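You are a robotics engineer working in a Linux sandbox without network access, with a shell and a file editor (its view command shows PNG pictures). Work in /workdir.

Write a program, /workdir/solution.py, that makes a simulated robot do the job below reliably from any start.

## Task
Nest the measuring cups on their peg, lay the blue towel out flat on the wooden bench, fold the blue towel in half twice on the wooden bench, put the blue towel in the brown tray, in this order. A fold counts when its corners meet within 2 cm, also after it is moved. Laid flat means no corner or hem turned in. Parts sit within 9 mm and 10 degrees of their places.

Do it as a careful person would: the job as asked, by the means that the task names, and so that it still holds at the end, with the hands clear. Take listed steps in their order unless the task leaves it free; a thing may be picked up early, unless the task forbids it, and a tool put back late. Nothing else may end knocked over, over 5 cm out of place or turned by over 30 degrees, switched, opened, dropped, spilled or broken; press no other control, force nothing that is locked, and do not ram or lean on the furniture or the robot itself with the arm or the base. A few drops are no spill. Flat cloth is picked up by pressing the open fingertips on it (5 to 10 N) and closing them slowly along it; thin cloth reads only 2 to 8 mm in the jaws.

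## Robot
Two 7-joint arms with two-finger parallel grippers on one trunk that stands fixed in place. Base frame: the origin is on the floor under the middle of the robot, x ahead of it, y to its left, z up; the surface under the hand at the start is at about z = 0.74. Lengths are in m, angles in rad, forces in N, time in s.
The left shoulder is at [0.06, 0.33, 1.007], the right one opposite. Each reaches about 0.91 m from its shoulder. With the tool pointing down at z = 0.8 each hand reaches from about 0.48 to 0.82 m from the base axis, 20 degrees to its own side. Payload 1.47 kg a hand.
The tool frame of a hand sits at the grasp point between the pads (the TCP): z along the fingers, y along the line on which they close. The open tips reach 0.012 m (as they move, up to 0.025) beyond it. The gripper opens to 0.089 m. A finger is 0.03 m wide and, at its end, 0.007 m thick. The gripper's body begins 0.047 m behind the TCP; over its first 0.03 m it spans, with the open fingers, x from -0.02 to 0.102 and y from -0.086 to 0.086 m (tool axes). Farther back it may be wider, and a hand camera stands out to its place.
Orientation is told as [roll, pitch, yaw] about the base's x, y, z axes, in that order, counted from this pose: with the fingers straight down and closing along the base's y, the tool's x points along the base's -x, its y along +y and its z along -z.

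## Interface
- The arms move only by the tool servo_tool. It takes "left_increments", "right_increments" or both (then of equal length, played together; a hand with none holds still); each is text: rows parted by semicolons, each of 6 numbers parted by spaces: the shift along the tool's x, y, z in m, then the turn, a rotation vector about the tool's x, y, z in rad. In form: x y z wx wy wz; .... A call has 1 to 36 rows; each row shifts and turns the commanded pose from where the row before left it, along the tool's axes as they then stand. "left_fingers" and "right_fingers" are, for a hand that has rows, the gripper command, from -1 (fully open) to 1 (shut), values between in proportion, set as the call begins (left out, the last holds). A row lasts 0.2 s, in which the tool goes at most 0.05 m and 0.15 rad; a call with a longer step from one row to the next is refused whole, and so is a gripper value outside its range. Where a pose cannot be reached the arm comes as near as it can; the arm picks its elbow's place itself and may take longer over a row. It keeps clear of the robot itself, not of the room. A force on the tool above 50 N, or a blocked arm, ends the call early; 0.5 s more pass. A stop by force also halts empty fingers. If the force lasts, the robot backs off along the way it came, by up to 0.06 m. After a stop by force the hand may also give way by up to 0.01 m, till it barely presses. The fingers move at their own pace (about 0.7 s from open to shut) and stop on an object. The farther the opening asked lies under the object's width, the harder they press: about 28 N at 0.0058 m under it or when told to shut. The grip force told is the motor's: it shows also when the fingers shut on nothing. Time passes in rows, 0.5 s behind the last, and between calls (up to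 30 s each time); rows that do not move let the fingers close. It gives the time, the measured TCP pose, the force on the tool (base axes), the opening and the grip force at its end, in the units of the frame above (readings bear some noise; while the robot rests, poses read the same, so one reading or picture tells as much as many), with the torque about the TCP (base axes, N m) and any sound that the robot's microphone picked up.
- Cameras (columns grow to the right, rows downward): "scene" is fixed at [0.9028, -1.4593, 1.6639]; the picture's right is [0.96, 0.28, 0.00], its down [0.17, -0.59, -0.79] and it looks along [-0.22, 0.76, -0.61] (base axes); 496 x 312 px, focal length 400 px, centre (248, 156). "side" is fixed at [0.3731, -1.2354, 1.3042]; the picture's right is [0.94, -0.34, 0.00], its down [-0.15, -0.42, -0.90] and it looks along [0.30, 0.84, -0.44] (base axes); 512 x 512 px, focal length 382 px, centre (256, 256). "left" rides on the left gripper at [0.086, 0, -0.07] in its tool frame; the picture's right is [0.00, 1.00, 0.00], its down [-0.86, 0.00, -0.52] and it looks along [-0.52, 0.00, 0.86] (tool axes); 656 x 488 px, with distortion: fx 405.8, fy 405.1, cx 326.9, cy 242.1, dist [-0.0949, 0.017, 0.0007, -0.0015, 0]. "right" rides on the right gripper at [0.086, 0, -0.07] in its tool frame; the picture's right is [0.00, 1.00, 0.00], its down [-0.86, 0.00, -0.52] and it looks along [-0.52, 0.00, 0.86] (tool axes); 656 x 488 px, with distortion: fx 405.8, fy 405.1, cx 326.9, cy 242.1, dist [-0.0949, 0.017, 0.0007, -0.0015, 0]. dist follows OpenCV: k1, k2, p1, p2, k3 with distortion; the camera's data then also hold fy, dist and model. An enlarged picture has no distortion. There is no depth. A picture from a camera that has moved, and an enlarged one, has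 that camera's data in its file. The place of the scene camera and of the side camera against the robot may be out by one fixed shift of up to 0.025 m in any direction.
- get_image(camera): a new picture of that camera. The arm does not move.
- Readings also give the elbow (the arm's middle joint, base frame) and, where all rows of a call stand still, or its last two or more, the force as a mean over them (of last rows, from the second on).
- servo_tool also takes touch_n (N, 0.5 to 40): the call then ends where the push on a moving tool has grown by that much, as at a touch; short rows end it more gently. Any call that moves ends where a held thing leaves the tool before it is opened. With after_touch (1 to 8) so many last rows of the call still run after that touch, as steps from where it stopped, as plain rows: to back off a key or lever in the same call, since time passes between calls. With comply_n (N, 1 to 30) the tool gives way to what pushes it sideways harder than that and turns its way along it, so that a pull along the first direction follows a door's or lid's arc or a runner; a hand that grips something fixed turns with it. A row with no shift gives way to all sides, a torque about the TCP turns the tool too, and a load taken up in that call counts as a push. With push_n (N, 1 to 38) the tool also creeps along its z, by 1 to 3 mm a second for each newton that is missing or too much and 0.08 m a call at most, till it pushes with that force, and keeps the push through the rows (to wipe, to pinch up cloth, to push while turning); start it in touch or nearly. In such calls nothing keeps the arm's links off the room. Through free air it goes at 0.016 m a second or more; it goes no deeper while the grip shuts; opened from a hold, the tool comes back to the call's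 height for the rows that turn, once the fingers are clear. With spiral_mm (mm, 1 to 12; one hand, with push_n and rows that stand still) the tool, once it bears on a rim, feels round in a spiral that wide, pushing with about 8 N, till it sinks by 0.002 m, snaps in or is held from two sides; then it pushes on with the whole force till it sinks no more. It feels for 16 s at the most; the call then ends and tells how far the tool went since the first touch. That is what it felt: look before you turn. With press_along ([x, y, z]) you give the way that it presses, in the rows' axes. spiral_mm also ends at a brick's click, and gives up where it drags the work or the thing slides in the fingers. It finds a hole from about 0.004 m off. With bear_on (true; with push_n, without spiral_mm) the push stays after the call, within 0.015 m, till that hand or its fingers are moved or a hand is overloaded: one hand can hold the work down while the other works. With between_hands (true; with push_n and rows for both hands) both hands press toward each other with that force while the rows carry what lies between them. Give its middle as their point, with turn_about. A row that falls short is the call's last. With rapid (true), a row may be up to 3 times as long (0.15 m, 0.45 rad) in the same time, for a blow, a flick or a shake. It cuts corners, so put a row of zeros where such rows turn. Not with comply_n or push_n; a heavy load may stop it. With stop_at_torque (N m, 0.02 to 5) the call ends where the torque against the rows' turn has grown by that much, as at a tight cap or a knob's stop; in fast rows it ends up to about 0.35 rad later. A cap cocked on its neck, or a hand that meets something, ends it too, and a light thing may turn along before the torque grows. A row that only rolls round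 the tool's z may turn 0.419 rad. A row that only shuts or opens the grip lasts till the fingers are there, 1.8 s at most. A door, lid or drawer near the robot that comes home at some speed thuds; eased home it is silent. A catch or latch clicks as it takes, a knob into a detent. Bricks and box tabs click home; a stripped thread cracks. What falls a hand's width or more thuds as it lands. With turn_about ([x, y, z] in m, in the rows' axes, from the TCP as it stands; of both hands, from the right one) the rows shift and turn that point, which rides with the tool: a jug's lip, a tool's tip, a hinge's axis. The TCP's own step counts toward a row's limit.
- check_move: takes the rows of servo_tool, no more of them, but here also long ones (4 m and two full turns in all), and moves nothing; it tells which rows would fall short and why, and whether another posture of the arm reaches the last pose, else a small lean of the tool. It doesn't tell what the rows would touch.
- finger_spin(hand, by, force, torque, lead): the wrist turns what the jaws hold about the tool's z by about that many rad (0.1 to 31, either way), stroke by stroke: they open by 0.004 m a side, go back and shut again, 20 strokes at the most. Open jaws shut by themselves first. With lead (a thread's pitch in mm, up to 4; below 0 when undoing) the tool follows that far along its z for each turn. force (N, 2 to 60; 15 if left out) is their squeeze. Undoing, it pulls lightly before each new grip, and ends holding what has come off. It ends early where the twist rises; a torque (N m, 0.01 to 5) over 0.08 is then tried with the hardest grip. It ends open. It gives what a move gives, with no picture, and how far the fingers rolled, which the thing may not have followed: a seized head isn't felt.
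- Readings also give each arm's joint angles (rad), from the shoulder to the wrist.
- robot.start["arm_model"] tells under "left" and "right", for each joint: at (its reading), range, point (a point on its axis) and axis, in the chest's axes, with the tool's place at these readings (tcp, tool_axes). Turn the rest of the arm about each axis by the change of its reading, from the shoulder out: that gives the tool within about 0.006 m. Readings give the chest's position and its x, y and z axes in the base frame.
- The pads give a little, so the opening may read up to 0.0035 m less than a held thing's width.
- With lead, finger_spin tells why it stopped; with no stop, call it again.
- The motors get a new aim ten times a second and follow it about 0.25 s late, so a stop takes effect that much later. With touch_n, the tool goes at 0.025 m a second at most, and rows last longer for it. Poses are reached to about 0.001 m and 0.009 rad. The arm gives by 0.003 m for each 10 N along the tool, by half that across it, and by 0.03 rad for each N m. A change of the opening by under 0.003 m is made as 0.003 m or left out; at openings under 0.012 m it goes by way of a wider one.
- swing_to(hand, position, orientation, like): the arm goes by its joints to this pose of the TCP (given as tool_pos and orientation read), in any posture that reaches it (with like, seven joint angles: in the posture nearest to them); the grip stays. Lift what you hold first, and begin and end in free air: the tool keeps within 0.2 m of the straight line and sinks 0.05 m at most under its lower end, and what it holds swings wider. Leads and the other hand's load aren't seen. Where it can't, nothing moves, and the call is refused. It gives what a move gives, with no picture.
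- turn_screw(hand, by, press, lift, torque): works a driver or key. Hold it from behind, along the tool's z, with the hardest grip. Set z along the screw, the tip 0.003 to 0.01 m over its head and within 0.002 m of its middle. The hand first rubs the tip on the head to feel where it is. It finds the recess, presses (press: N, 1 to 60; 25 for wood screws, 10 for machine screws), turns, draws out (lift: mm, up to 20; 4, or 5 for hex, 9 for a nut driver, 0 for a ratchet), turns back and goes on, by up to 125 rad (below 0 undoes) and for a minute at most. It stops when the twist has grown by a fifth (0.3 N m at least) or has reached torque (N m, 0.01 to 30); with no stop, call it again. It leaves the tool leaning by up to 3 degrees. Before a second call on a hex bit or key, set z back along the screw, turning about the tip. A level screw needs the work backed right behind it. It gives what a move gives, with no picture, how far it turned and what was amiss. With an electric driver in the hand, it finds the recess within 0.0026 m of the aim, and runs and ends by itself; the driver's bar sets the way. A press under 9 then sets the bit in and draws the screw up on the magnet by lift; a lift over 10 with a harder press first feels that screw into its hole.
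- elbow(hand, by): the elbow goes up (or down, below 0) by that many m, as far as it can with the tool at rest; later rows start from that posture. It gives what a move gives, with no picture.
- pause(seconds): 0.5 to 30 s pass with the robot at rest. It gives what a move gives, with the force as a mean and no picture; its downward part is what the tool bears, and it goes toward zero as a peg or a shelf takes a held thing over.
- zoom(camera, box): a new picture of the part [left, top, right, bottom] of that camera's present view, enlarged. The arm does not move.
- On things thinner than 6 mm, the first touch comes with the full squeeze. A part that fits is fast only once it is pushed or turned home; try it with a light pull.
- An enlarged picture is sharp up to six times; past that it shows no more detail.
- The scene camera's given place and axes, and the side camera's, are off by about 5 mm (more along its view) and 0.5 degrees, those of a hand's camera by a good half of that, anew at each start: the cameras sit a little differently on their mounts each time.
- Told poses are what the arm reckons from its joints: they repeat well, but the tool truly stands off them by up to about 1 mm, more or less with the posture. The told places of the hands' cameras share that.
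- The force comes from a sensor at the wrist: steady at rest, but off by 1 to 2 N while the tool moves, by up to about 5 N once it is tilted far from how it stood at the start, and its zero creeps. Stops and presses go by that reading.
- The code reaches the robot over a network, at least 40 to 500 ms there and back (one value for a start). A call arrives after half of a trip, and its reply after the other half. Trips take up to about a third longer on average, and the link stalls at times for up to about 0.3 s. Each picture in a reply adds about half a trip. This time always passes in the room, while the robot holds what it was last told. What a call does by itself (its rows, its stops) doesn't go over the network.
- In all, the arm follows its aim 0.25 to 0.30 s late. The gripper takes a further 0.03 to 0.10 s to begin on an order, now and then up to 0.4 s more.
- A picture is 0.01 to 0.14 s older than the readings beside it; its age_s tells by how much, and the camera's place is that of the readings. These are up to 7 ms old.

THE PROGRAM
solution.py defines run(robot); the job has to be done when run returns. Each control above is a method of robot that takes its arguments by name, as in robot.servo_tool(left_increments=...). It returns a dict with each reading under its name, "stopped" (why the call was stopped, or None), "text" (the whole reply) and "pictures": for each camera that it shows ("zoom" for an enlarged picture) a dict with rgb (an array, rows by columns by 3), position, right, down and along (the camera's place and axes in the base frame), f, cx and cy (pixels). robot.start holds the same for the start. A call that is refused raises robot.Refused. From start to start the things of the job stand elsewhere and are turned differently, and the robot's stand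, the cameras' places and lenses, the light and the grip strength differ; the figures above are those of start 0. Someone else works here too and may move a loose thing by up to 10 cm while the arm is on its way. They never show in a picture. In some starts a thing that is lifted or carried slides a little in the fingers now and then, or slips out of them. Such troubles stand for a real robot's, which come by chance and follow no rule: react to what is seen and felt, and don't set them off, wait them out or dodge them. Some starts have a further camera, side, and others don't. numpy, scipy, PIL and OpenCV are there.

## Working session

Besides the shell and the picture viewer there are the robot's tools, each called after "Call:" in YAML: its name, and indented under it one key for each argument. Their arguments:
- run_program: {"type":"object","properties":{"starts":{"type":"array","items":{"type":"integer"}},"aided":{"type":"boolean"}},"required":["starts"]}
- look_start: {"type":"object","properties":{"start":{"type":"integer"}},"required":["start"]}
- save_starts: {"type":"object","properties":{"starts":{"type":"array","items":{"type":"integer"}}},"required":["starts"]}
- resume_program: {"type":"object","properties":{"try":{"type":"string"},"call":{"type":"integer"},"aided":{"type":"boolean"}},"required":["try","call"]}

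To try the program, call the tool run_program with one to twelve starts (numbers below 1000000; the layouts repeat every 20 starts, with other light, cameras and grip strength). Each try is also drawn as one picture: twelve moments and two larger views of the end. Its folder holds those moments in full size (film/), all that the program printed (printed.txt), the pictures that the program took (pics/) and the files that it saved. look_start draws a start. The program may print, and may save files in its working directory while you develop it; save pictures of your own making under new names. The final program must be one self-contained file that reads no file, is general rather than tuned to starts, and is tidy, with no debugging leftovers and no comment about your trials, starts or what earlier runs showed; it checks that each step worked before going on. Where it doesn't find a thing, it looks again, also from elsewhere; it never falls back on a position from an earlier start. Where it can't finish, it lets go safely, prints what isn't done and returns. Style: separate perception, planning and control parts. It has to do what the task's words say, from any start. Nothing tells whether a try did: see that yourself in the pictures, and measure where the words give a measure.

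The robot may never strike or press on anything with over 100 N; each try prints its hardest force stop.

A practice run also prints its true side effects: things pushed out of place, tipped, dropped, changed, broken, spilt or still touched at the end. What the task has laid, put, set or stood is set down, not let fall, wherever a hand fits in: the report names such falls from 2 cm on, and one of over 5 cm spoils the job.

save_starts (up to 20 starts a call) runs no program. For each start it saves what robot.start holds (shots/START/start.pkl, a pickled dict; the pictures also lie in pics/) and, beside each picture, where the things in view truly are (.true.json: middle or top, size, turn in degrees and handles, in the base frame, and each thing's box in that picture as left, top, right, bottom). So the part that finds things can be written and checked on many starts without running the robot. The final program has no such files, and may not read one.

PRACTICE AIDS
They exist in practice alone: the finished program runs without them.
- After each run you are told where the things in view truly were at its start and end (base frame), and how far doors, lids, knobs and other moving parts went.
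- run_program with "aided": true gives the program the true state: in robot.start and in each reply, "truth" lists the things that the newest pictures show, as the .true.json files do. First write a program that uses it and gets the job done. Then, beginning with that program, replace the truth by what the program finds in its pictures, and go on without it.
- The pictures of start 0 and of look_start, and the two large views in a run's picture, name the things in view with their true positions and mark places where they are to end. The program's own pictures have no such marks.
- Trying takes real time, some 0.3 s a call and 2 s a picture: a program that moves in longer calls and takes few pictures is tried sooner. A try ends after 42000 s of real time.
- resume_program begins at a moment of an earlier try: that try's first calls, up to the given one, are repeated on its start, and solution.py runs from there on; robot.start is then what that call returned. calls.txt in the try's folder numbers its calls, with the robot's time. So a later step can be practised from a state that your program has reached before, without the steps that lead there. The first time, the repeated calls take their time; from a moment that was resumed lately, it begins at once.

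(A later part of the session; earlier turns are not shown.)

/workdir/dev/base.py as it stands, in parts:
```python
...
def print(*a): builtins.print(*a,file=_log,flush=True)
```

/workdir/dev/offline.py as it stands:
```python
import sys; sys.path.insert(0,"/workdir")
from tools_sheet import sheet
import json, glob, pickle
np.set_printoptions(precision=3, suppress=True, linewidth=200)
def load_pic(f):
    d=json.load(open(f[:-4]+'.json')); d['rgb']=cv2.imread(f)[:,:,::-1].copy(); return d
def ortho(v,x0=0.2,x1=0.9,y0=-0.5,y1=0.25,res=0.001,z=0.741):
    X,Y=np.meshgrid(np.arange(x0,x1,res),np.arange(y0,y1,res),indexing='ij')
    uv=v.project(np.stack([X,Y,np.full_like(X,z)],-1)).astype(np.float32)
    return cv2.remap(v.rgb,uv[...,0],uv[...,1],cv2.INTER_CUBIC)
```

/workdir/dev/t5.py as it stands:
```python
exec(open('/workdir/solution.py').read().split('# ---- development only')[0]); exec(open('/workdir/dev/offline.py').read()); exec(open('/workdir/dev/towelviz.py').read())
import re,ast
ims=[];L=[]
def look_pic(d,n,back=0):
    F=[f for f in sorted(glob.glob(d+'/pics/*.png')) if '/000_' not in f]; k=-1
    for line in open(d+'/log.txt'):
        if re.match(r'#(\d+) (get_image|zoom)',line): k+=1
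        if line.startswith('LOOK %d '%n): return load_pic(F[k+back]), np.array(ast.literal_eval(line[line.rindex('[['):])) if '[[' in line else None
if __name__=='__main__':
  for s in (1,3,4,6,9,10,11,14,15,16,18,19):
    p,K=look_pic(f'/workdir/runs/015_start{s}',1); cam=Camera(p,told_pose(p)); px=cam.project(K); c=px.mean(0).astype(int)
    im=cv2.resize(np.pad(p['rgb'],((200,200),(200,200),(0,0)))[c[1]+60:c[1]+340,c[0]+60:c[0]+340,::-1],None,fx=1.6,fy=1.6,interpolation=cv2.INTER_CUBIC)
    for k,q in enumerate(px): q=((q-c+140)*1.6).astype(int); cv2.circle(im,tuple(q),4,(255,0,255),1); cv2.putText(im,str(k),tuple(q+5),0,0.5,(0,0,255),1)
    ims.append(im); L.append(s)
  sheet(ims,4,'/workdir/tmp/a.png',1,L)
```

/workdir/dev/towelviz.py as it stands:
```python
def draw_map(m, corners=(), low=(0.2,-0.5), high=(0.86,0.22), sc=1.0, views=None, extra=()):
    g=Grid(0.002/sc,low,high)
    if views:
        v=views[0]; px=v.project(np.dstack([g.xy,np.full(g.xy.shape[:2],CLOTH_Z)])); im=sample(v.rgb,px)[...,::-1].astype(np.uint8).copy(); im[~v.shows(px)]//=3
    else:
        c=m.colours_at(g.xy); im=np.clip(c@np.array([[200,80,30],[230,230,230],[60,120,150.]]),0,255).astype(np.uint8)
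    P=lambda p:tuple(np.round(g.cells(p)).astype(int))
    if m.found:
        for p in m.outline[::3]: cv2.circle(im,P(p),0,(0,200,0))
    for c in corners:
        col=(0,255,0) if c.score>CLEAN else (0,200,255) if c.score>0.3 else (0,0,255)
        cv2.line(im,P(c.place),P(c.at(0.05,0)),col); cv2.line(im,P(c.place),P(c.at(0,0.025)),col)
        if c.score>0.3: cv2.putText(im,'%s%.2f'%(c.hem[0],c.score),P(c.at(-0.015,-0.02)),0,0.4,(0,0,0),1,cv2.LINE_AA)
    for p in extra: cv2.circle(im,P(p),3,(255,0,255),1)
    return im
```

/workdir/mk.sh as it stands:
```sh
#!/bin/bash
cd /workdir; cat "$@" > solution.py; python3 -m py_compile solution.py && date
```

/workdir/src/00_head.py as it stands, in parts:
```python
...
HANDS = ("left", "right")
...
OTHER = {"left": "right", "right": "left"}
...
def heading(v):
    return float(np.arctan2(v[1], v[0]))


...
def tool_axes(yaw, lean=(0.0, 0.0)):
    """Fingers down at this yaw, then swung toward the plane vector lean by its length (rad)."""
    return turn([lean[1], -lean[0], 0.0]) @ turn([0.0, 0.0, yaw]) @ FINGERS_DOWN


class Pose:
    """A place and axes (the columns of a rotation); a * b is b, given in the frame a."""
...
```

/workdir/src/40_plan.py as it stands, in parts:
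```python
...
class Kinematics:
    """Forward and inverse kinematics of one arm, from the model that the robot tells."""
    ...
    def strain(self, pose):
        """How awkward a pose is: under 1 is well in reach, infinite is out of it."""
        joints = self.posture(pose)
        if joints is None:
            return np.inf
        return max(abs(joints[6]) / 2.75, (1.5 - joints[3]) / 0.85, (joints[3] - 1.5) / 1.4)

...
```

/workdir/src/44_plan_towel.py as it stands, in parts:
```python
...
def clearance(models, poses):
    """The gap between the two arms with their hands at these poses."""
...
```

View /workdir/tmp/a.png

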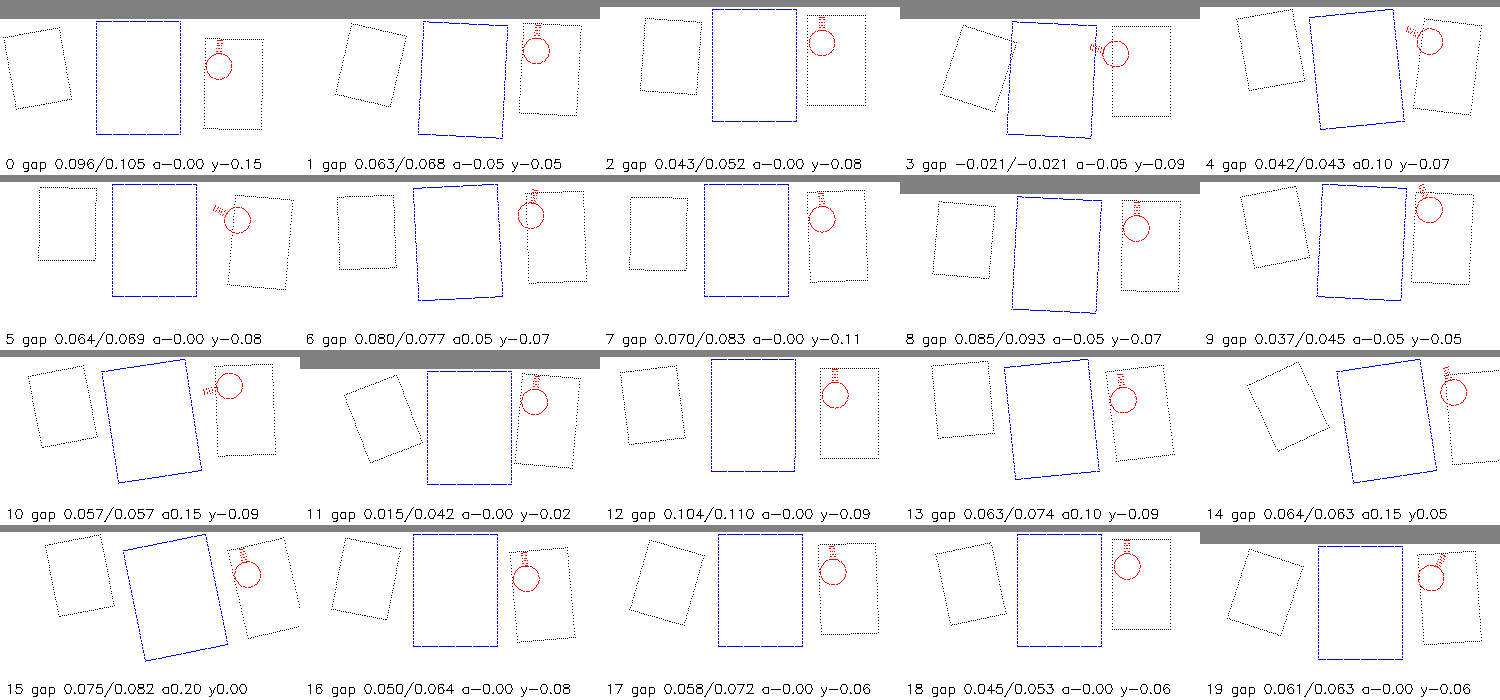

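```bash
cd /workdir && cat > dev/t8.py <<'E'
__name__='x'; exec(open('/workdir/dev/t5.py').read())
st=pickle.load(open('/workdir/shots/1/start.pkl','rb')); M={h:Kinematics(st,h) for h in HANDS}
def best(h,x,y,z,cam):
    for lean in np.arange(0,1.2,0.05):
        p=Pose([x,y,z],tool_axes(heading(-np.array([cam,0])),(lean,0)))
        if M[h].strain(p)<0.97: return p,lean
    return p,9
for far in HANDS:
  near=OTHER[far]
  for xf in (0.55,0.6,0.65,0.69):
    for camn in (-1,1):
      out=[]
      for y,z in ((-0.30,0.765),(-0.22,0.765),(-0.08,0.89),(0.04,0.785),(0.12,0.785),(0.2,0.785)):
        a,la=best(far,xf,y,z,1); b,lb=best(near,xf-0.185,y,z,camn); out.append('%.2f/%.2f c%.3f'%(la,lb,clearance(M,{far:a,near:b})))
      print(far,xf,camn,' | '.join(out))
E
python3 dev/t8.py
```

```text
left 0.55 -1 0.75/9.00 c0.055 | 0.15/0.30 c0.052 | 0.00/0.00 c0.002 | 0.00/0.00 c-0.010 | 0.00/0.00 c-0.022 | 0.00/0.00 c-0.033
left 0.55 1 0.75/0.00 c-0.091 | 0.15/0.00 c-0.001 | 0.00/0.00 c0.002 | 0.00/0.00 c-0.010 | 0.00/0.00 c-0.022 | 0.00/0.00 c-0.033
left 0.6 -1 9.00/9.00 c0.024 | 0.35/0.15 c-0.007 | 0.00/0.00 c-0.006 | 0.00/0.00 c-0.019 | 0.00/0.00 c-0.031 | 0.00/0.00 c-0.041
left 0.6 1 9.00/0.00 c-0.035 | 0.35/0.00 c-0.030 | 0.00/0.00 c-0.006 | 0.00/0.00 c-0.019 | 0.00/0.00 c-0.031 | 0.00/0.00 c-0.041
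left 0.65 -1 9.00/9.00 c0.024 | 0.65/0.25 c-0.037 | 0.10/0.00 c-0.025 | 0.00/0.00 c-0.029 | 0.00/0.00 c-0.040 | 0.00/0.00 c-0.050
left 0.65 1 9.00/0.00 c-0.035 | 0.65/0.00 c-0.080 | 0.10/0.00 c-0.025 | 0.00/0.00 c-0.029 | 0.00/0.00 c-0.040 | 0.00/0.00 c-0.050
left 0.69 -1 9.00/9.00 c0.024 | 1.10/0.30 c-0.091 | 0.25/0.00 c-0.041 | 0.00/0.00 c-0.037 | 0.00/0.00 c-0.048 | 0.00/0.00 c-0.058
left 0.69 1 9.00/0.00 c-0.035 | 1.10/0.00 c-0.071 | 0.25/0.00 c-0.041 | 0.00/0.00 c-0.037 | 0.00/0.00 c-0.048 | 0.00/0.00 c-0.058
right 0.55 -1 0.00/0.00 c-0.037 | 0.00/0.00 c-0.032 | 0.00/0.00 c-0.027 | 0.00/0.00 c-0.000 | 0.00/0.00 c0.008 | 0.05/0.10 c0.028
right 0.55 1 0.00/0.00 c-0.037 | 0.00/0.00 c-0.032 | 0.00/0.00 c-0.027 | 0.00/0.00 c-0.000 | 0.00/0.00 c0.008 | 0.05/0.00 c0.009
right 0.6 -1 0.00/0.05 c-0.037 | 0.00/0.00 c-0.040 | 0.00/0.00 c-0.035 | 0.00/0.00 c-0.008 | 0.00/0.00 c0.002 | 0.25/0.15 c0.004
right 0.6 1 0.00/0.05 c-0.037 | 0.00/0.00 c-0.040 | 0.00/0.00 c-0.035 | 0.00/0.00 c-0.008 | 0.00/0.00 c0.002 | 0.25/0.00 c-0.021
right 0.65 -1 0.00/0.25 c-0.014 | 0.00/0.00 c-0.049 | 0.00/0.00 c-0.043 | 0.00/0.00 c-0.018 | 0.15/0.00 c-0.024 | 0.50/0.20 c-0.024
right 0.65 1 0.00/0.25 c-0.014 | 0.00/0.00 c-0.049 | 0.00/0.00 c-0.043 | 0.00/0.00 c-0.018 | 0.15/0.00 c-0.024 | 0.50/0.00 c-0.059
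right 0.69 -1 0.00/0.45 c0.008 | 0.00/0.00 c-0.057 | 0.00/0.00 c-0.049 | 0.10/0.00 c-0.033 | 0.30/0.05 c-0.032 | 0.75/0.25 c-0.056
right 0.69 1 0.00/0.45 c0.008 | 0.00/0.00 c-0.057 | 0.00/0.00 c-0.049 | 0.10/0.00 c-0.033 | 0.30/0.00 c-0.039 | 0.75/0.00 c-0.091
```

```bash
cd /workdir; ls; ls src dev; wc -l src/*; cat mkt.sh; cat src/00_head.py
```

```text
__pycache__
cupsum.sh
dev
maps.py
mk.sh
mkt.sh
pics
runs
shots
show.py
solution.py
src
src_bak_cups
start0
tmp
tools_sheet.py
dev:
base.py
colours.py
colours2.py
cupdata.py
dbg.py
exp1.py
exp2.py
exp3.py
exp4.py
exp5.py
exp6.py
exp_common.py
fake.py
fit_dims.py
fit_fingers.py
kin.py
offline.py
old_control.py
run_cups.py
run_t1.py
t1.py
t2.py
t3.py
t4.py
t5.py
t6.py
t7.py
t8.py
test_cups.py
test_grasp.py
test_mount.py
test_mount2.py
test_rect.py
towel_dbg.py
towelviz.py
truth.py

src:
00_head.py
20_vision.py
30_cups.py
35_bench.py
37_towel.py
40_plan.py
42_plan_cups.py
44_plan_towel.py
50_control.py
60_cupjob.py
70_toweljob.py
90_run.py
  128 src/00_head.py
  248 src/20_vision.py
  223 src/30_cups.py
   88 src/35_bench.py
   97 src/37_towel.py
  106 src/40_plan.py
  160 src/42_plan_cups.py
  107 src/44_plan_towel.py
  149 src/50_control.py
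  234 src/60_cupjob.py
  175 src/70_toweljob.py
   14 src/90_run.py
 1729 total
#!/bin/bash
cd /workdir; ./mk.sh src/00* src/20* src/3* src/4* src/50* src/60* src/7* src/90* dev/dbg.py dev/towelviz.py dev/towel_dbg.py "$@"
"""Nest the measuring cups, lay the towel flat, fold it twice and put it in the tray."""
from functools import lru_cache

import cv2
import numpy as np
from scipy.spatial.transform import Rotation

HANDS = ("left", "right")
SIDE = {"left": 1.0, "right": -1.0}
OTHER = {"left": "right", "right": "left"}
UP = np.array([0.0, 0.0, 1.0])
BENCH_Z = 0.74

# ----------------------------------------------------------------------------
# Geometry
# ----------------------------------------------------------------------------
FINGERS_DOWN = np.diag([-1.0, 1.0, -1.0])


def unit(v):
    v = np.asarray(v, float)
    return v / max(np.linalg.norm(v), 1e-12)


def wrap(angle):
    return (angle + np.pi) % (2 * np.pi) - np.pi


def heading(v):
    return float(np.arctan2(v[1], v[0]))


def direction(angle):
    return np.array([np.cos(angle), np.sin(angle)])


def normal(v):
    """The plane vector turned a quarter turn counterclockwise."""
    return np.array([-v[1], v[0]])


def at_height(xy, z):
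    return np.array([xy[0], xy[1], z])


def turn(vector):
    return cv2.Rodrigues(np.asarray(vector, float))[0]


def turn_vector(matrix):
    return Rotation.from_matrix(matrix).as_rotvec()


def tool_axes(yaw, lean=(0.0, 0.0)):
    """Fingers down at this yaw, then swung toward the plane vector lean by its length (rad)."""
    return turn([lean[1], -lean[0], 0.0]) @ turn([0.0, 0.0, yaw]) @ FINGERS_DOWN


class Pose:
    """A place and axes (the columns of a rotation); a * b is b, given in the frame a."""

    def __init__(self, place=(0.0, 0.0, 0.0), axes=np.eye(3)):
        self.place, self.axes = np.array(place, float), np.array(axes, float)

    def __mul__(self, other):
        return Pose(self.apply(other.place), self.axes @ other.axes)

    def apply(self, points):
        return np.asarray(points) @ self.axes.T + self.place

    def inverse(self):
        return Pose(-self.place @ self.axes, self.axes.T)

    def moved(self, shift, twist=(0.0, 0.0, 0.0)):
        """Shifted and turned along the axes of the frame it is given in."""
        return Pose(self.place + shift, turn(twist) @ self.axes)

    def offset_from(self, other):
        """The shift and twist by which the other pose is moved onto this one."""
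        return np.r_[self.place - other.place, turn_vector(self.axes @ other.axes.T)]

    def toward(self, other, share):
        return self.moved(*(share * other.offset_from(self)).reshape(2, 3))

    def angle_to(self, other):
        return float(np.linalg.norm(turn_vector(self.axes.T @ other.axes)))

    def distance_to(self, other):
        return float(np.linalg.norm(self.place - other.place))


def circle(radius, z, x=0.0, count=64):
    angles = np.arange(count) * 2 * np.pi / count
    return np.c_[x + radius * np.cos(angles), radius * np.sin(angles), np.full(count, z)]


def box(xs, ys, zs):
    return np.array([[x, y, z] for x in xs for y in ys for z in zs], float)


# ----------------------------------------------------------------------------
# The hand, in its tool frame
# ----------------------------------------------------------------------------
FULL_OPENING = 0.0888
ARM_RADIUS = 0.06
BALL = np.r_[circle(1.08, 0.0, count=8), circle(0.76, 0.76, count=8), circle(0.76, -0.76, count=8), [UP, -UP]]
CAMERA = Pose([0.0863, 0.0, -0.0704], turn([0, -0.5434, 0]) @ turn([0, 0, np.pi / 2]))


def tip_reach(opening):
    """How far the fingertips stand beyond the TCP; they swing on links as they close."""
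    return float(np.interp(opening, [0.0, 0.02, 0.05, 0.07, FULL_OPENING], [0.0275, 0.027, 0.024, 0.0195, 0.0125]))


def finger_parts(opening):
    """The two fingers with their links, each as the corner points of a convex body."""
    tip, pad = tip_reach(opening), opening / 2
    finger = np.r_[box((-0.016, 0.016), (pad, pad + 0.009), (tip + 0.001,)),
                   box((-0.017, 0.017), (pad, pad + 0.013), (tip - 0.04,))]
    link = box((-0.019, 0.019), (pad - 0.002, pad + 0.035), (tip - 0.038, tip - 0.075))
    return [part * [1, side, 1] for part in (finger, link) for side in (1, -1)]


def hand_parts(opening):
    """The fingers, the gripper's body and the camera with its stalk."""
    return finger_parts(opening) + [box((-0.04, 0.04), (-0.066, 0.066), (-0.06, -0.15)),
                                    np.r_[box((0.066, 0.106), (-0.022, 0.022), (-0.052, -0.088)),
                                          box((0.03,), (-0.01, 0.01), (-0.115, -0.13))]]
```

```bash
cd /workdir; cat src/20_vision.py src/35_bench.py src/37_towel.py
```

```text
# ----------------------------------------------------------------------------
# Perception: pictures and colours
# ----------------------------------------------------------------------------
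# Each colour is a line in the plane of log(red / green) and log(blue / green), counted from the bench's wood.
SHADES = {
    "wood": [(-0.04, 0.12), (0.02, -0.14)],
    "grey": [(-0.30, 0.45), (-0.285, 0.41)],
    "white": [(-0.21, 0.36), (-0.12, 0.22)],
    "teal": [(-0.5, 0.39), (-2.0, 0.24)],
    "yellow": [(-0.04, -0.28), (0.16, -2.0)],
    "pink": [(0.0, 0.44), (1.2, 0.65)],
    "orange": [(0.2, 0.0), (0.3, -0.4), (0.9, -2.0)],
    "brown": [(0.1, 0.2), (0.16, 0.1)],
    "blue": [(-0.38, 0.62), (-0.8, 0.95)],
}
SHADE_STEP, SHADE_SPAN = 0.01, 2.0


@lru_cache(maxsize=None)
def shade_distances(name):
    """For every hue of the table, how far it lies from this colour's line."""
    steps = np.arange(-SHADE_SPAN, SHADE_SPAN, SHADE_STEP)
    hues, line = np.dstack(np.meshgrid(steps, steps)), np.array(SHADES[name])
    distances = []
    for a, b in zip(line[:-1], line[1:]):
        share = np.clip((hues - a) @ (b - a) / ((b - a) @ (b - a)), 0, 1)
        distances.append(np.linalg.norm(hues - a - share[..., None] * (b - a), axis=-1))
    return np.min(distances, 0).astype(np.float32)


@lru_cache(maxsize=None)
def shade_table(names):
    """For every hue of the table, from 0 to 1, how much nearer it is to one of these colours than to the rest."""
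    own = np.min([shade_distances(name) for name in names], 0)
    rest = np.min([shade_distances(name) for name in SHADES if name not in names], 0)
    return np.clip(0.5 + 1.0 * (rest - own) / (rest + own + 0.01), 0, 1)


def sample(image, pixels):
    """The image's values at a table of pixels."""
    return cv2.remap(image, pixels.astype(np.float32), None, cv2.INTER_LINEAR, borderMode=cv2.BORDER_REPLICATE)


class Camera:
    """A lens at a pose, whose axes are the picture's right, its down and the way it looks."""

    def __init__(self, picture, pose):
        self.pose = pose
        self.focal = np.array([picture["f"], picture.get("fy", picture["f"])])
        self.centre = np.array([picture["cx"], picture["cy"]]) - 0.5
        self.dist = np.array(picture.get("dist", np.zeros(5)), float)
        self.size = np.array(picture["rgb"].shape[1::-1])

    def _distort(self, ideal):
        k1, k2, p1, p2, k3 = self.dist
        x, y = ideal[..., 0], ideal[..., 1]
        r2 = np.minimum(x * x + y * y, 2.0)
        gain = 1 + r2 * (k1 + r2 * (k2 + r2 * k3))
        return np.stack([x * gain + 2 * p1 * x * y + p2 * (r2 + 2 * x * x),
                         y * gain + 2 * p2 * x * y + p1 * (r2 + 2 * y * y)], -1)

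    def flatten(self, points):
        """Points as an ideal camera of focal length 1 would see them."""
        local = (np.asarray(points) - self.pose.place) @ self.pose.axes
        return local[..., :2] / np.maximum(local[..., 2:], 5e-3)

    def project(self, points):
        return self._distort(self.flatten(points)) * self.focal + self.centre

    def rays(self, pixels):
        seen = (np.asarray(pixels, float) - self.centre) / self.focal
        ideal = seen.copy()
        for _ in range(6):
            ideal += seen - self._distort(ideal)
        return np.concatenate([ideal, np.ones_like(ideal[..., :1])], -1) @ self.pose.axes.T

    def on_plane(self, pixels, z):
        rays = self.rays(pixels)
        return self.pose.place + rays * ((z - self.pose.place[2]) / np.minimum(rays[..., 2:], -1e-3))

    def paint(self, parts):
        """The mask of the pixels that these convex bodies cover."""
        mask = np.zeros(self.size[::-1], np.uint8)
        for part in parts:
            corners = np.clip(self.project(part), -5000, 5000).round().astype(np.int32)
            cv2.fillConvexPoly(mask, cv2.convexHull(corners), 1)
        return mask


def told_pose(picture):
    return Pose(picture["position"], np.array([picture["right"], picture["down"], picture["along"]]).T)


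class View(Camera):
    """One picture: its hues counted from the wood's, and the part of it that the robot does not hide."""

    def __init__(self, picture, mount=Pose(), wood=None, hiding=()):
        self.told = told_pose(picture)
        super().__init__(picture, self.told * mount)
        self.rgb = cv2.GaussianBlur(picture["rgb"].astype(np.float32), (0, 0), 0.8)
        logs = np.log(self.rgb + 4)
        self.hues = logs[..., ::2] - logs[..., 1:2]
        self.free = np.ones(self.size[::-1], np.uint8)
        self.hide(hiding)
        self.wood = self._commonest_warm_hue() if wood is None else wood
        self.hues -= self.wood
        self._likeness = {}

    def hide(self, parts):
        self.free &= 1 - cv2.dilate(self.paint(parts), np.ones((7, 7), np.uint8))

    def _commonest_warm_hue(self):
        lit = self.rgb[..., 1] > 0.5 * np.percentile(self.rgb[..., 1], 90)
        hues = self.hues[lit & (self.free > 0) & (self.hues[..., 0] - self.hues[..., 1] > 0.25)][::5]
        if not len(hues):
            return np.array([0.19, -0.43], np.float32)
        wood = np.median(hues, 0)
        for spread in (0.25, 0.15, 0.1):
            gaps = np.linalg.norm(hues - wood, axis=1)
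            wood = np.median(hues[gaps <= max(spread, gaps.min())], 0)
        return wood

    def likeness(self, *names):
        """From 0 to 1, how much each pixel looks like one of these colours."""
        if names not in self._likeness:
            self._likeness[names] = sample(shade_table(names), (self.hues + SHADE_SPAN) / SHADE_STEP)
        return self._likeness[names]

    def shows(self, pixels):
        inside = np.all((pixels >= 2) & (pixels < self.size - 3), axis=-1)
        index = np.clip(pixels, 0, self.size - 1).astype(int)
        return inside & (self.free[index[..., 1], index[..., 0]] > 0)


# ----------------------------------------------------------------------------
# Perception: fitting a shape to the edges in pictures
# ----------------------------------------------------------------------------
def profiles(image, pixels, normals, reach, step):
    """The image's values along short lines through the pixels, and the offsets at which they are taken."""
    offsets = np.arange(-round(reach / step), round(reach / step) + 1) * step
    return sample(image, pixels[:, None] + offsets[:, None] * normals[:, None]), offsets


def peaks(strength, offsets):
    """Where each row of strength is greatest, between the samples, and how great it is there."""
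    rows = np.arange(len(strength))
    best = np.clip(strength.argmax(1), 1, len(offsets) - 2)
    before, at, after = (strength[rows, best + k] for k in (-1, 0, 1))
    part = np.clip(0.5 * (before - after) / np.minimum(before - 2 * at + after, -1e-9), -1, 1)
    return offsets[best] + part * (offsets[1] - offsets[0]), at


def normals_of(camera, points, tangents):
    along = camera.project(points + 1e-4 * tangents) - camera.project(points)
    return np.c_[along[:, 1], -along[:, 0]] / np.maximum(np.linalg.norm(along, axis=1, keepdims=True), 1e-12)


class Sighting:
    """Points of a thing, in its own frame, and the edges at which a camera sees them."""

    def __init__(self, camera, points, pixels, normals, weights):
        self.camera, self.points, self.pixels, self.normals, self.weights = camera, points, pixels, normals, weights

    def misses(self, pose):
        return ((self.camera.project(pose.apply(self.points)) - self.pixels) * self.normals).sum(1)


def least_misses(misses, weights, tolerance, values, slack):
    """The values, kept within slack of zero, that make the misses least; misses far past the tolerance count little."""
    for _ in range(3):
        miss = misses(values)
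        slopes = np.array([misses(values + step) - miss for step in 1e-6 * np.eye(len(values))]).T / 1e-6
        pull = weights / (tolerance ** 2 + miss ** 2)
        values = values - np.linalg.solve((slopes.T * pull) @ slopes + np.diag(slack ** -2.0),
                                          slopes.T @ (pull * miss) + values / slack ** 2)
    return values


def adjust(pose, sightings, tolerance, anchor, slack):
    """Moves a pose so that its points fall on the edges seen, while it keeps within slack of the anchor."""
    def misses(values):
        moved = anchor.moved(values[:3], values[3:])
        return np.concatenate([sighting.misses(moved) for sighting in sightings])

    values = least_misses(misses, np.concatenate([sighting.weights for sighting in sightings]), tolerance,
                          pose.offset_from(anchor), slack)
    return anchor.moved(values[:3], values[3:])


def finger_edges():
    """Points and tangents of the straight outlines of the open fingers; the finger lies to the tangent's left."""
    pad = FULL_OPENING / 2
    lines = [((0.0128, pad + 0.0035, 0.0132), (0.0128, pad + 0.008, 0.0132), 4),
             ((-0.011, pad, 0.0113), (0.011, pad, 0.0113), 12),
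             ((-0.0149, pad, -0.019), (-0.0149, pad, 0.007), 14),
             ((0.0128, pad + 0.0089, 0.011), (0.0128, pad + 0.0089, -0.003), 8),
             ((0.0128, pad + 0.01, -0.009), (0.0128, pad + 0.01, -0.025), 8)]
    points = np.concatenate([np.linspace(start, end, count) for start, end, count in lines])
    tangents = np.concatenate([np.tile(unit(np.subtract(end, start)), (count, 1)) for start, end, count in lines])
    return np.r_[points, points * [1, -1, 1]], np.r_[tangents, tangents * [-1, 1, -1]]


class Mount:
    """How a hand's camera sits off its told pose, found from things of known shape in its pictures."""

    SLACK = np.array([0.003, 0.003, 0.005, 0.003, 0.003, 0.003])

    def __init__(self, pictures, tools):
        """The pictures show the wide open fingers; tools are the hand's poses as they were taken."""
        grey = np.mean([picture["rgb"].mean(2) for picture in pictures], 0).astype(np.float32)
        grey, self.camera = cv2.GaussianBlur(grey, (0, 0), 0.8), Camera(pictures[0], Pose())
        points, tangents = finger_edges()
        points = np.mean([(told_pose(picture).inverse() * tool).apply(points) for picture, tool in zip(pictures, tools)], 0)
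        self.error = Pose()
        for reach in (30, 22, 12, 6, 3, 2):
            pixels = self.camera.project(self.error.apply(points))
            normals = normals_of(self.camera, self.error.apply(points), tangents @ CAMERA.axes)
            values, offsets = profiles(grey, pixels, normals, reach, 0.5)
            offset, rise = peaks(np.gradient(values, axis=1), offsets)
            weights = 0.25 * np.clip(rise / 8, 0, 1) ** 2 * (pixels[:, 1] < self.camera.size[1] - 4)
            self.fingers = Sighting(self.camera, points, pixels + offset[:, None] * normals, normals, weights)
            self.error = adjust(self.error, [self.fingers], max(0.8, reach / 6), Pose(), self.SLACK)

    @property
    def pose(self):
        return self.error.inverse()

    def refine(self, things, tolerance):
        """Fits the mount along with the poses of things, each given as (pose, anchor, slack, sightings)."""
        def poses(values):
            return [anchor.moved(part[:3], part[3:]) for anchor, part in zip(anchors, values.reshape(-1, 6))]

        def misses(values):
            error, *moved = poses(values)
            return np.concatenate([self.fingers.misses(error)] + [
                sighting.misses(sighting.camera.pose * error * sighting.camera.told.inverse() * pose)
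                for pose, thing in zip(moved, things) for sighting in thing[3]])

        unknowns = [(self.error, Pose(), self.SLACK)] + [thing[:3] for thing in things]
        anchors = [anchor for _, anchor, _ in unknowns]
        weights = [self.fingers.weights] + [0.25 * sighting.weights for thing in things for sighting in thing[3]]
        self.error, *moved = poses(least_misses(
            misses, np.concatenate(weights), tolerance,
            np.concatenate([pose.offset_from(anchor) for pose, anchor, _ in unknowns]),
            np.concatenate([slack for _, _, slack in unknowns])))
        return moved


# ----------------------------------------------------------------------------
# Perception: the bench from above
# ----------------------------------------------------------------------------
BOARD_SIZE, TRAY_SIZE, TRAY_HEIGHT, TRAY_FLOOR = (0.36, 0.23), (0.29, 0.225), 0.035, 0.006


class Grid:
    """A level map of the bench: rows run along x and columns along y."""

    def __init__(self, step, low=(0.1, -0.8), high=(1.1, 0.75)):
        self.step, self.low = step, np.array(low)
        self.xy = np.dstack(np.meshgrid(*(np.arange(a, b, step) for a, b in zip(low, high)), indexing="ij"))

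    def cells(self, xy):
        """Plane points as (column, row)."""
        return ((np.asarray(xy)[..., :2] - self.low) / self.step)[..., ::-1]

    def points(self, cells):
        return np.asarray(cells, float)[..., ::-1] * self.step + self.low

    def likeness(self, views, z, *colours):
        """For each group of colours, the mean likeness of the cells at this height; then how many views show them."""
        points = np.dstack([self.xy, np.full(self.xy.shape[:2], z)])
        sums, count = np.zeros((len(colours),) + points.shape[:2], np.float32), np.zeros(points.shape[:2], np.float32)
        for view in views:
            pixels = view.project(points)
            shown = view.shows(pixels) & ((points - view.pose.place) @ view.pose.axes[:, 2] > 0.05)
            sums += [sample(view.likeness(*names), pixels) * shown for names in colours]
            count += shown
        return (*(sums / np.maximum(count, 1)), count)


class Rectangle:
    """A rectangle in the plane: its middle, the heading of its first side, and the lengths of both."""

    def __init__(self, middle, angle, size):
        self.middle, self.angle, self.size = np.array(middle[:2], float), float(angle), np.array(size, float)
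        self.axes = np.array([direction(angle), normal(direction(angle))])

    def local(self, points):
        return (np.asarray(points)[..., :2] - self.middle) @ self.axes.T

    def at(self, local):
        return self.middle + np.asarray(local) @ self.axes

    def corners(self):
        return self.at(np.array([[1, 1], [-1, 1], [-1, -1], [1, -1]]) * self.size / 2)

    def gap(self, points):
        """How far each point lies outside; below zero inside."""
        beyond = np.abs(self.local(points)) - self.size / 2
        return np.linalg.norm(np.maximum(beyond, 0), axis=-1) + np.minimum(beyond.max(-1), 0)


def best_rectangle(grid, worth, size, angles):
    """The rectangle of this size that holds the most worth, and its mean worth."""
    best, side = (None, -np.inf), int(np.hypot(*worth.shape))
    for angle in angles:
        frame = Rectangle(grid.xy.mean((0, 1)), angle, size)
        to_cells = np.c_[frame.axes.T[::-1], grid.cells(frame.at(np.full(2, -side / 2 * grid.step)))]
        turned = cv2.warpAffine(worth, to_cells, (side, side), flags=cv2.INTER_LINEAR | cv2.WARP_INVERSE_MAP)
        _, mean, _, cell = cv2.minMaxLoc(cv2.blur(turned, tuple(int(length / grid.step / 2) * 2 + 1 for length in size)))
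        if mean > best[1]:
            best = Rectangle(frame.at((np.array(cell) - side / 2) * grid.step), angle, size), mean
    return best


def find_rectangle(views, colour, z, size):
    """A flat thing of known colour and size on the bench, or None."""
    grid = Grid(0.005)
    own, wood, count = grid.likeness(views, z, (colour,), ("wood",))
    rows = np.flatnonzero((wood > 0.6).sum(1) > 40)
    on_bench = (grid.xy[..., 0] >= grid.xy[rows[0], 0, 0]) if len(rows) else True
    worth = (np.where(on_bench, own - 0.3 - 0.7 * wood, -1) * (count > 0)).astype(np.float32)
    coarse, _ = best_rectangle(grid, worth, size, np.arange(-np.pi / 2, np.pi / 2, 0.1))
    found, mean = best_rectangle(grid, worth, size, coarse.angle + np.arange(-0.08, 0.09, 0.02))
    return found if mean > 0.08 else None


def find_bench_edge(views):
    """How far ahead of the robot the bench begins."""
    grid = Grid(0.003, (0.12, -0.4), (0.42, 0.3))
    wood, count = grid.likeness(views, BENCH_Z, ("wood",))
    share = (wood > 0.6).sum(1) / np.maximum((count > 0).sum(1), 1)
    step = [share[row:row + 6].min() - share[row - 6:row].mean() for row in range(6, len(share) - 6)]
    return float(grid.xy[6 + np.argmax(step), 0, 0])


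# ----------------------------------------------------------------------------
# Perception: the towel
# ----------------------------------------------------------------------------
TOWEL_LENGTH, TOWEL_WIDTH, CLOTH_Z = 0.45, 0.30, BENCH_Z + 0.002
BLUE, PALE, BARE = range(3)
# The stripes run along the short edges; these are the bands next to each of the two hems.
HEM_BANDS = {"blue": [(0.0, 0.017, BLUE), (0.017, 0.062, PALE)],
             "white": [(0.0, 0.018, PALE), (0.018, 0.041, BLUE), (0.041, 0.062, PALE)]}
CLEAN = 0.83


class Corner:
    """A corner of the towel, with the ways along its long edge and along its hem, and how well it shows."""

    def __init__(self, place, inward, along, hem=None, score=0.0):
        self.place, self.inward, self.along, self.hem, self.score = place, inward, along, hem, score

    def at(self, inward, along):
        return self.place + inward * self.inward + along * self.along


@lru_cache(maxsize=None)
def corner_patches(hem):
    """The patches of one colour in and around a corner, as (points, colour)."""
    def patch(inward, along):
        return np.dstack(np.meshgrid(np.linspace(*inward, 5), np.linspace(*along, 5))).reshape(-1, 2)

    patches = [(patch((near + 0.003, far - 0.003), across), colour) for near, far, colour in HEM_BANDS[hem]
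               for across in ((0.003, 0.02), (0.024, 0.045))]
    patches += [(patch((-0.012, -0.003), across), BARE) for across in ((-0.008, 0.02), (0.024, 0.045))]
    patches += [(patch(along, (-0.012, -0.003)), BARE) for along in ((0.0, 0.025), (0.03, 0.055))]
    return np.array([points for points, _ in patches]), np.array([colour for _, colour in patches])


class TowelMap:
    """The towel seen from above: the colours of the bench's cells and the towel's outline among them."""

    def __init__(self, views, scene, low=(0.16, -0.7), high=(1.0, 0.45)):
        self.grid, self.views = Grid(0.002, low, high), views
        blue, pale, wood, count = self.grid.likeness(views, CLOTH_Z, ("blue",), ("white", "grey"), ("wood", "yellow"))
        self.colours, self.seen = np.dstack([blue, pale, wood]), count > 0
        cloth = (blue + pale > 0.5) & scene.may_be_cloth(self.grid.xy)
        cloth = cv2.morphologyEx(cloth.astype(np.uint8), cv2.MORPH_OPEN, np.ones((3, 3), np.uint8))
        _, labels = cv2.connectedComponents(cloth)
        stripes = np.bincount(labels.ravel(), ((blue > 0.6) & (cloth > 0)).ravel())
        self.found = stripes.max() * self.grid.step ** 2 > 0.0008
        self.mask = np.zeros_like(cloth)
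        if self.found:
            contour = max(cv2.findContours((labels == stripes.argmax()).astype(np.uint8), cv2.RETR_EXTERNAL,
                                           cv2.CHAIN_APPROX_NONE)[0], key=len)
            cv2.fillPoly(self.mask, [contour], 1)
            self.outline = self.grid.points(contour[:, 0])
            self.points = self.grid.xy[self.mask > 0]
            self.middle, self.area = self.points.mean(0), len(self.points) * self.grid.step ** 2

    def colours_at(self, points):
        cells = self.grid.cells(points)
        return sample(self.colours, cells.reshape(len(cells), -1, 2)).reshape(cells.shape[:-1] + (3,))

    def tips(self, radius=0.025):
        """The points at which the outline juts out, each with the way into the cloth."""
        near = [self.points[np.linalg.norm(self.points - point, axis=1) < radius] for point in self.outline[::2]]
        shares = np.array([len(points) for points in near]) * self.grid.step ** 2 / (np.pi * radius ** 2)
        tips = []
        for k in np.argsort(shares):
            point = self.outline[2 * k]
            if shares[k] < 0.44 and all(np.linalg.norm(point - other) > radius for other, _ in tips):
                tips.append((point, unit(near[k].mean(0) - point)))
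        return tips

    def match_corner(self, guess, hem, reach, twist):
        """The corner with this hem that shows best within reach and twist of a guess."""
        patches, colours = corner_patches(hem)
        shifts = np.dstack(np.meshgrid(*[np.linspace(-reach, reach, 7)] * 2)).reshape(-1, 2)
        frames = np.array([[guess.inward, guess.along] @ turn(-angle * UP)[:2, :2] for angle in np.linspace(-twist, twist, 9)])
        points = guess.place + shifts[:, None, None, None] + (patches @ frames[:, None])
        shown = self.colours_at(points.reshape((-1,) + points.shape[2:])).mean(2)[:, np.arange(len(colours)), colours]
        best = (shown.mean(1) + 0.3 * shown.min(1)).argmax()
        return Corner(guess.place + shifts[best // len(frames)], *frames[best % len(frames)], hem, float(shown[best].min()))

    def corners(self):
        """For each tip of the outline the corner that it is most like, the best first."""
        corners = []
        for point, way in self.tips():
            edges = unit(way + normal(way)), unit(way - normal(way))
            guess = max((self.match_corner(Corner(point, *edges[::order]), hem, 0.009, 0.4)
                         for order in (1, -1) for hem in HEM_BANDS), key=lambda corner: corner.score)
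            corner = self.match_corner(guess, guess.hem, 0.003, 0.08)
            corners.append(corner if corner.score > 0.3 else Corner(point, *edges))
        return sorted(corners, key=lambda corner: -corner.score)

    def hidden(self):
        """The points of the outline beyond which the views show nothing."""
        beside = cv2.dilate((~self.seen).astype(np.uint8), np.ones((9, 9), np.uint8))
        return self.grid.xy[(beside > 0) & (self.mask > 0)]
```

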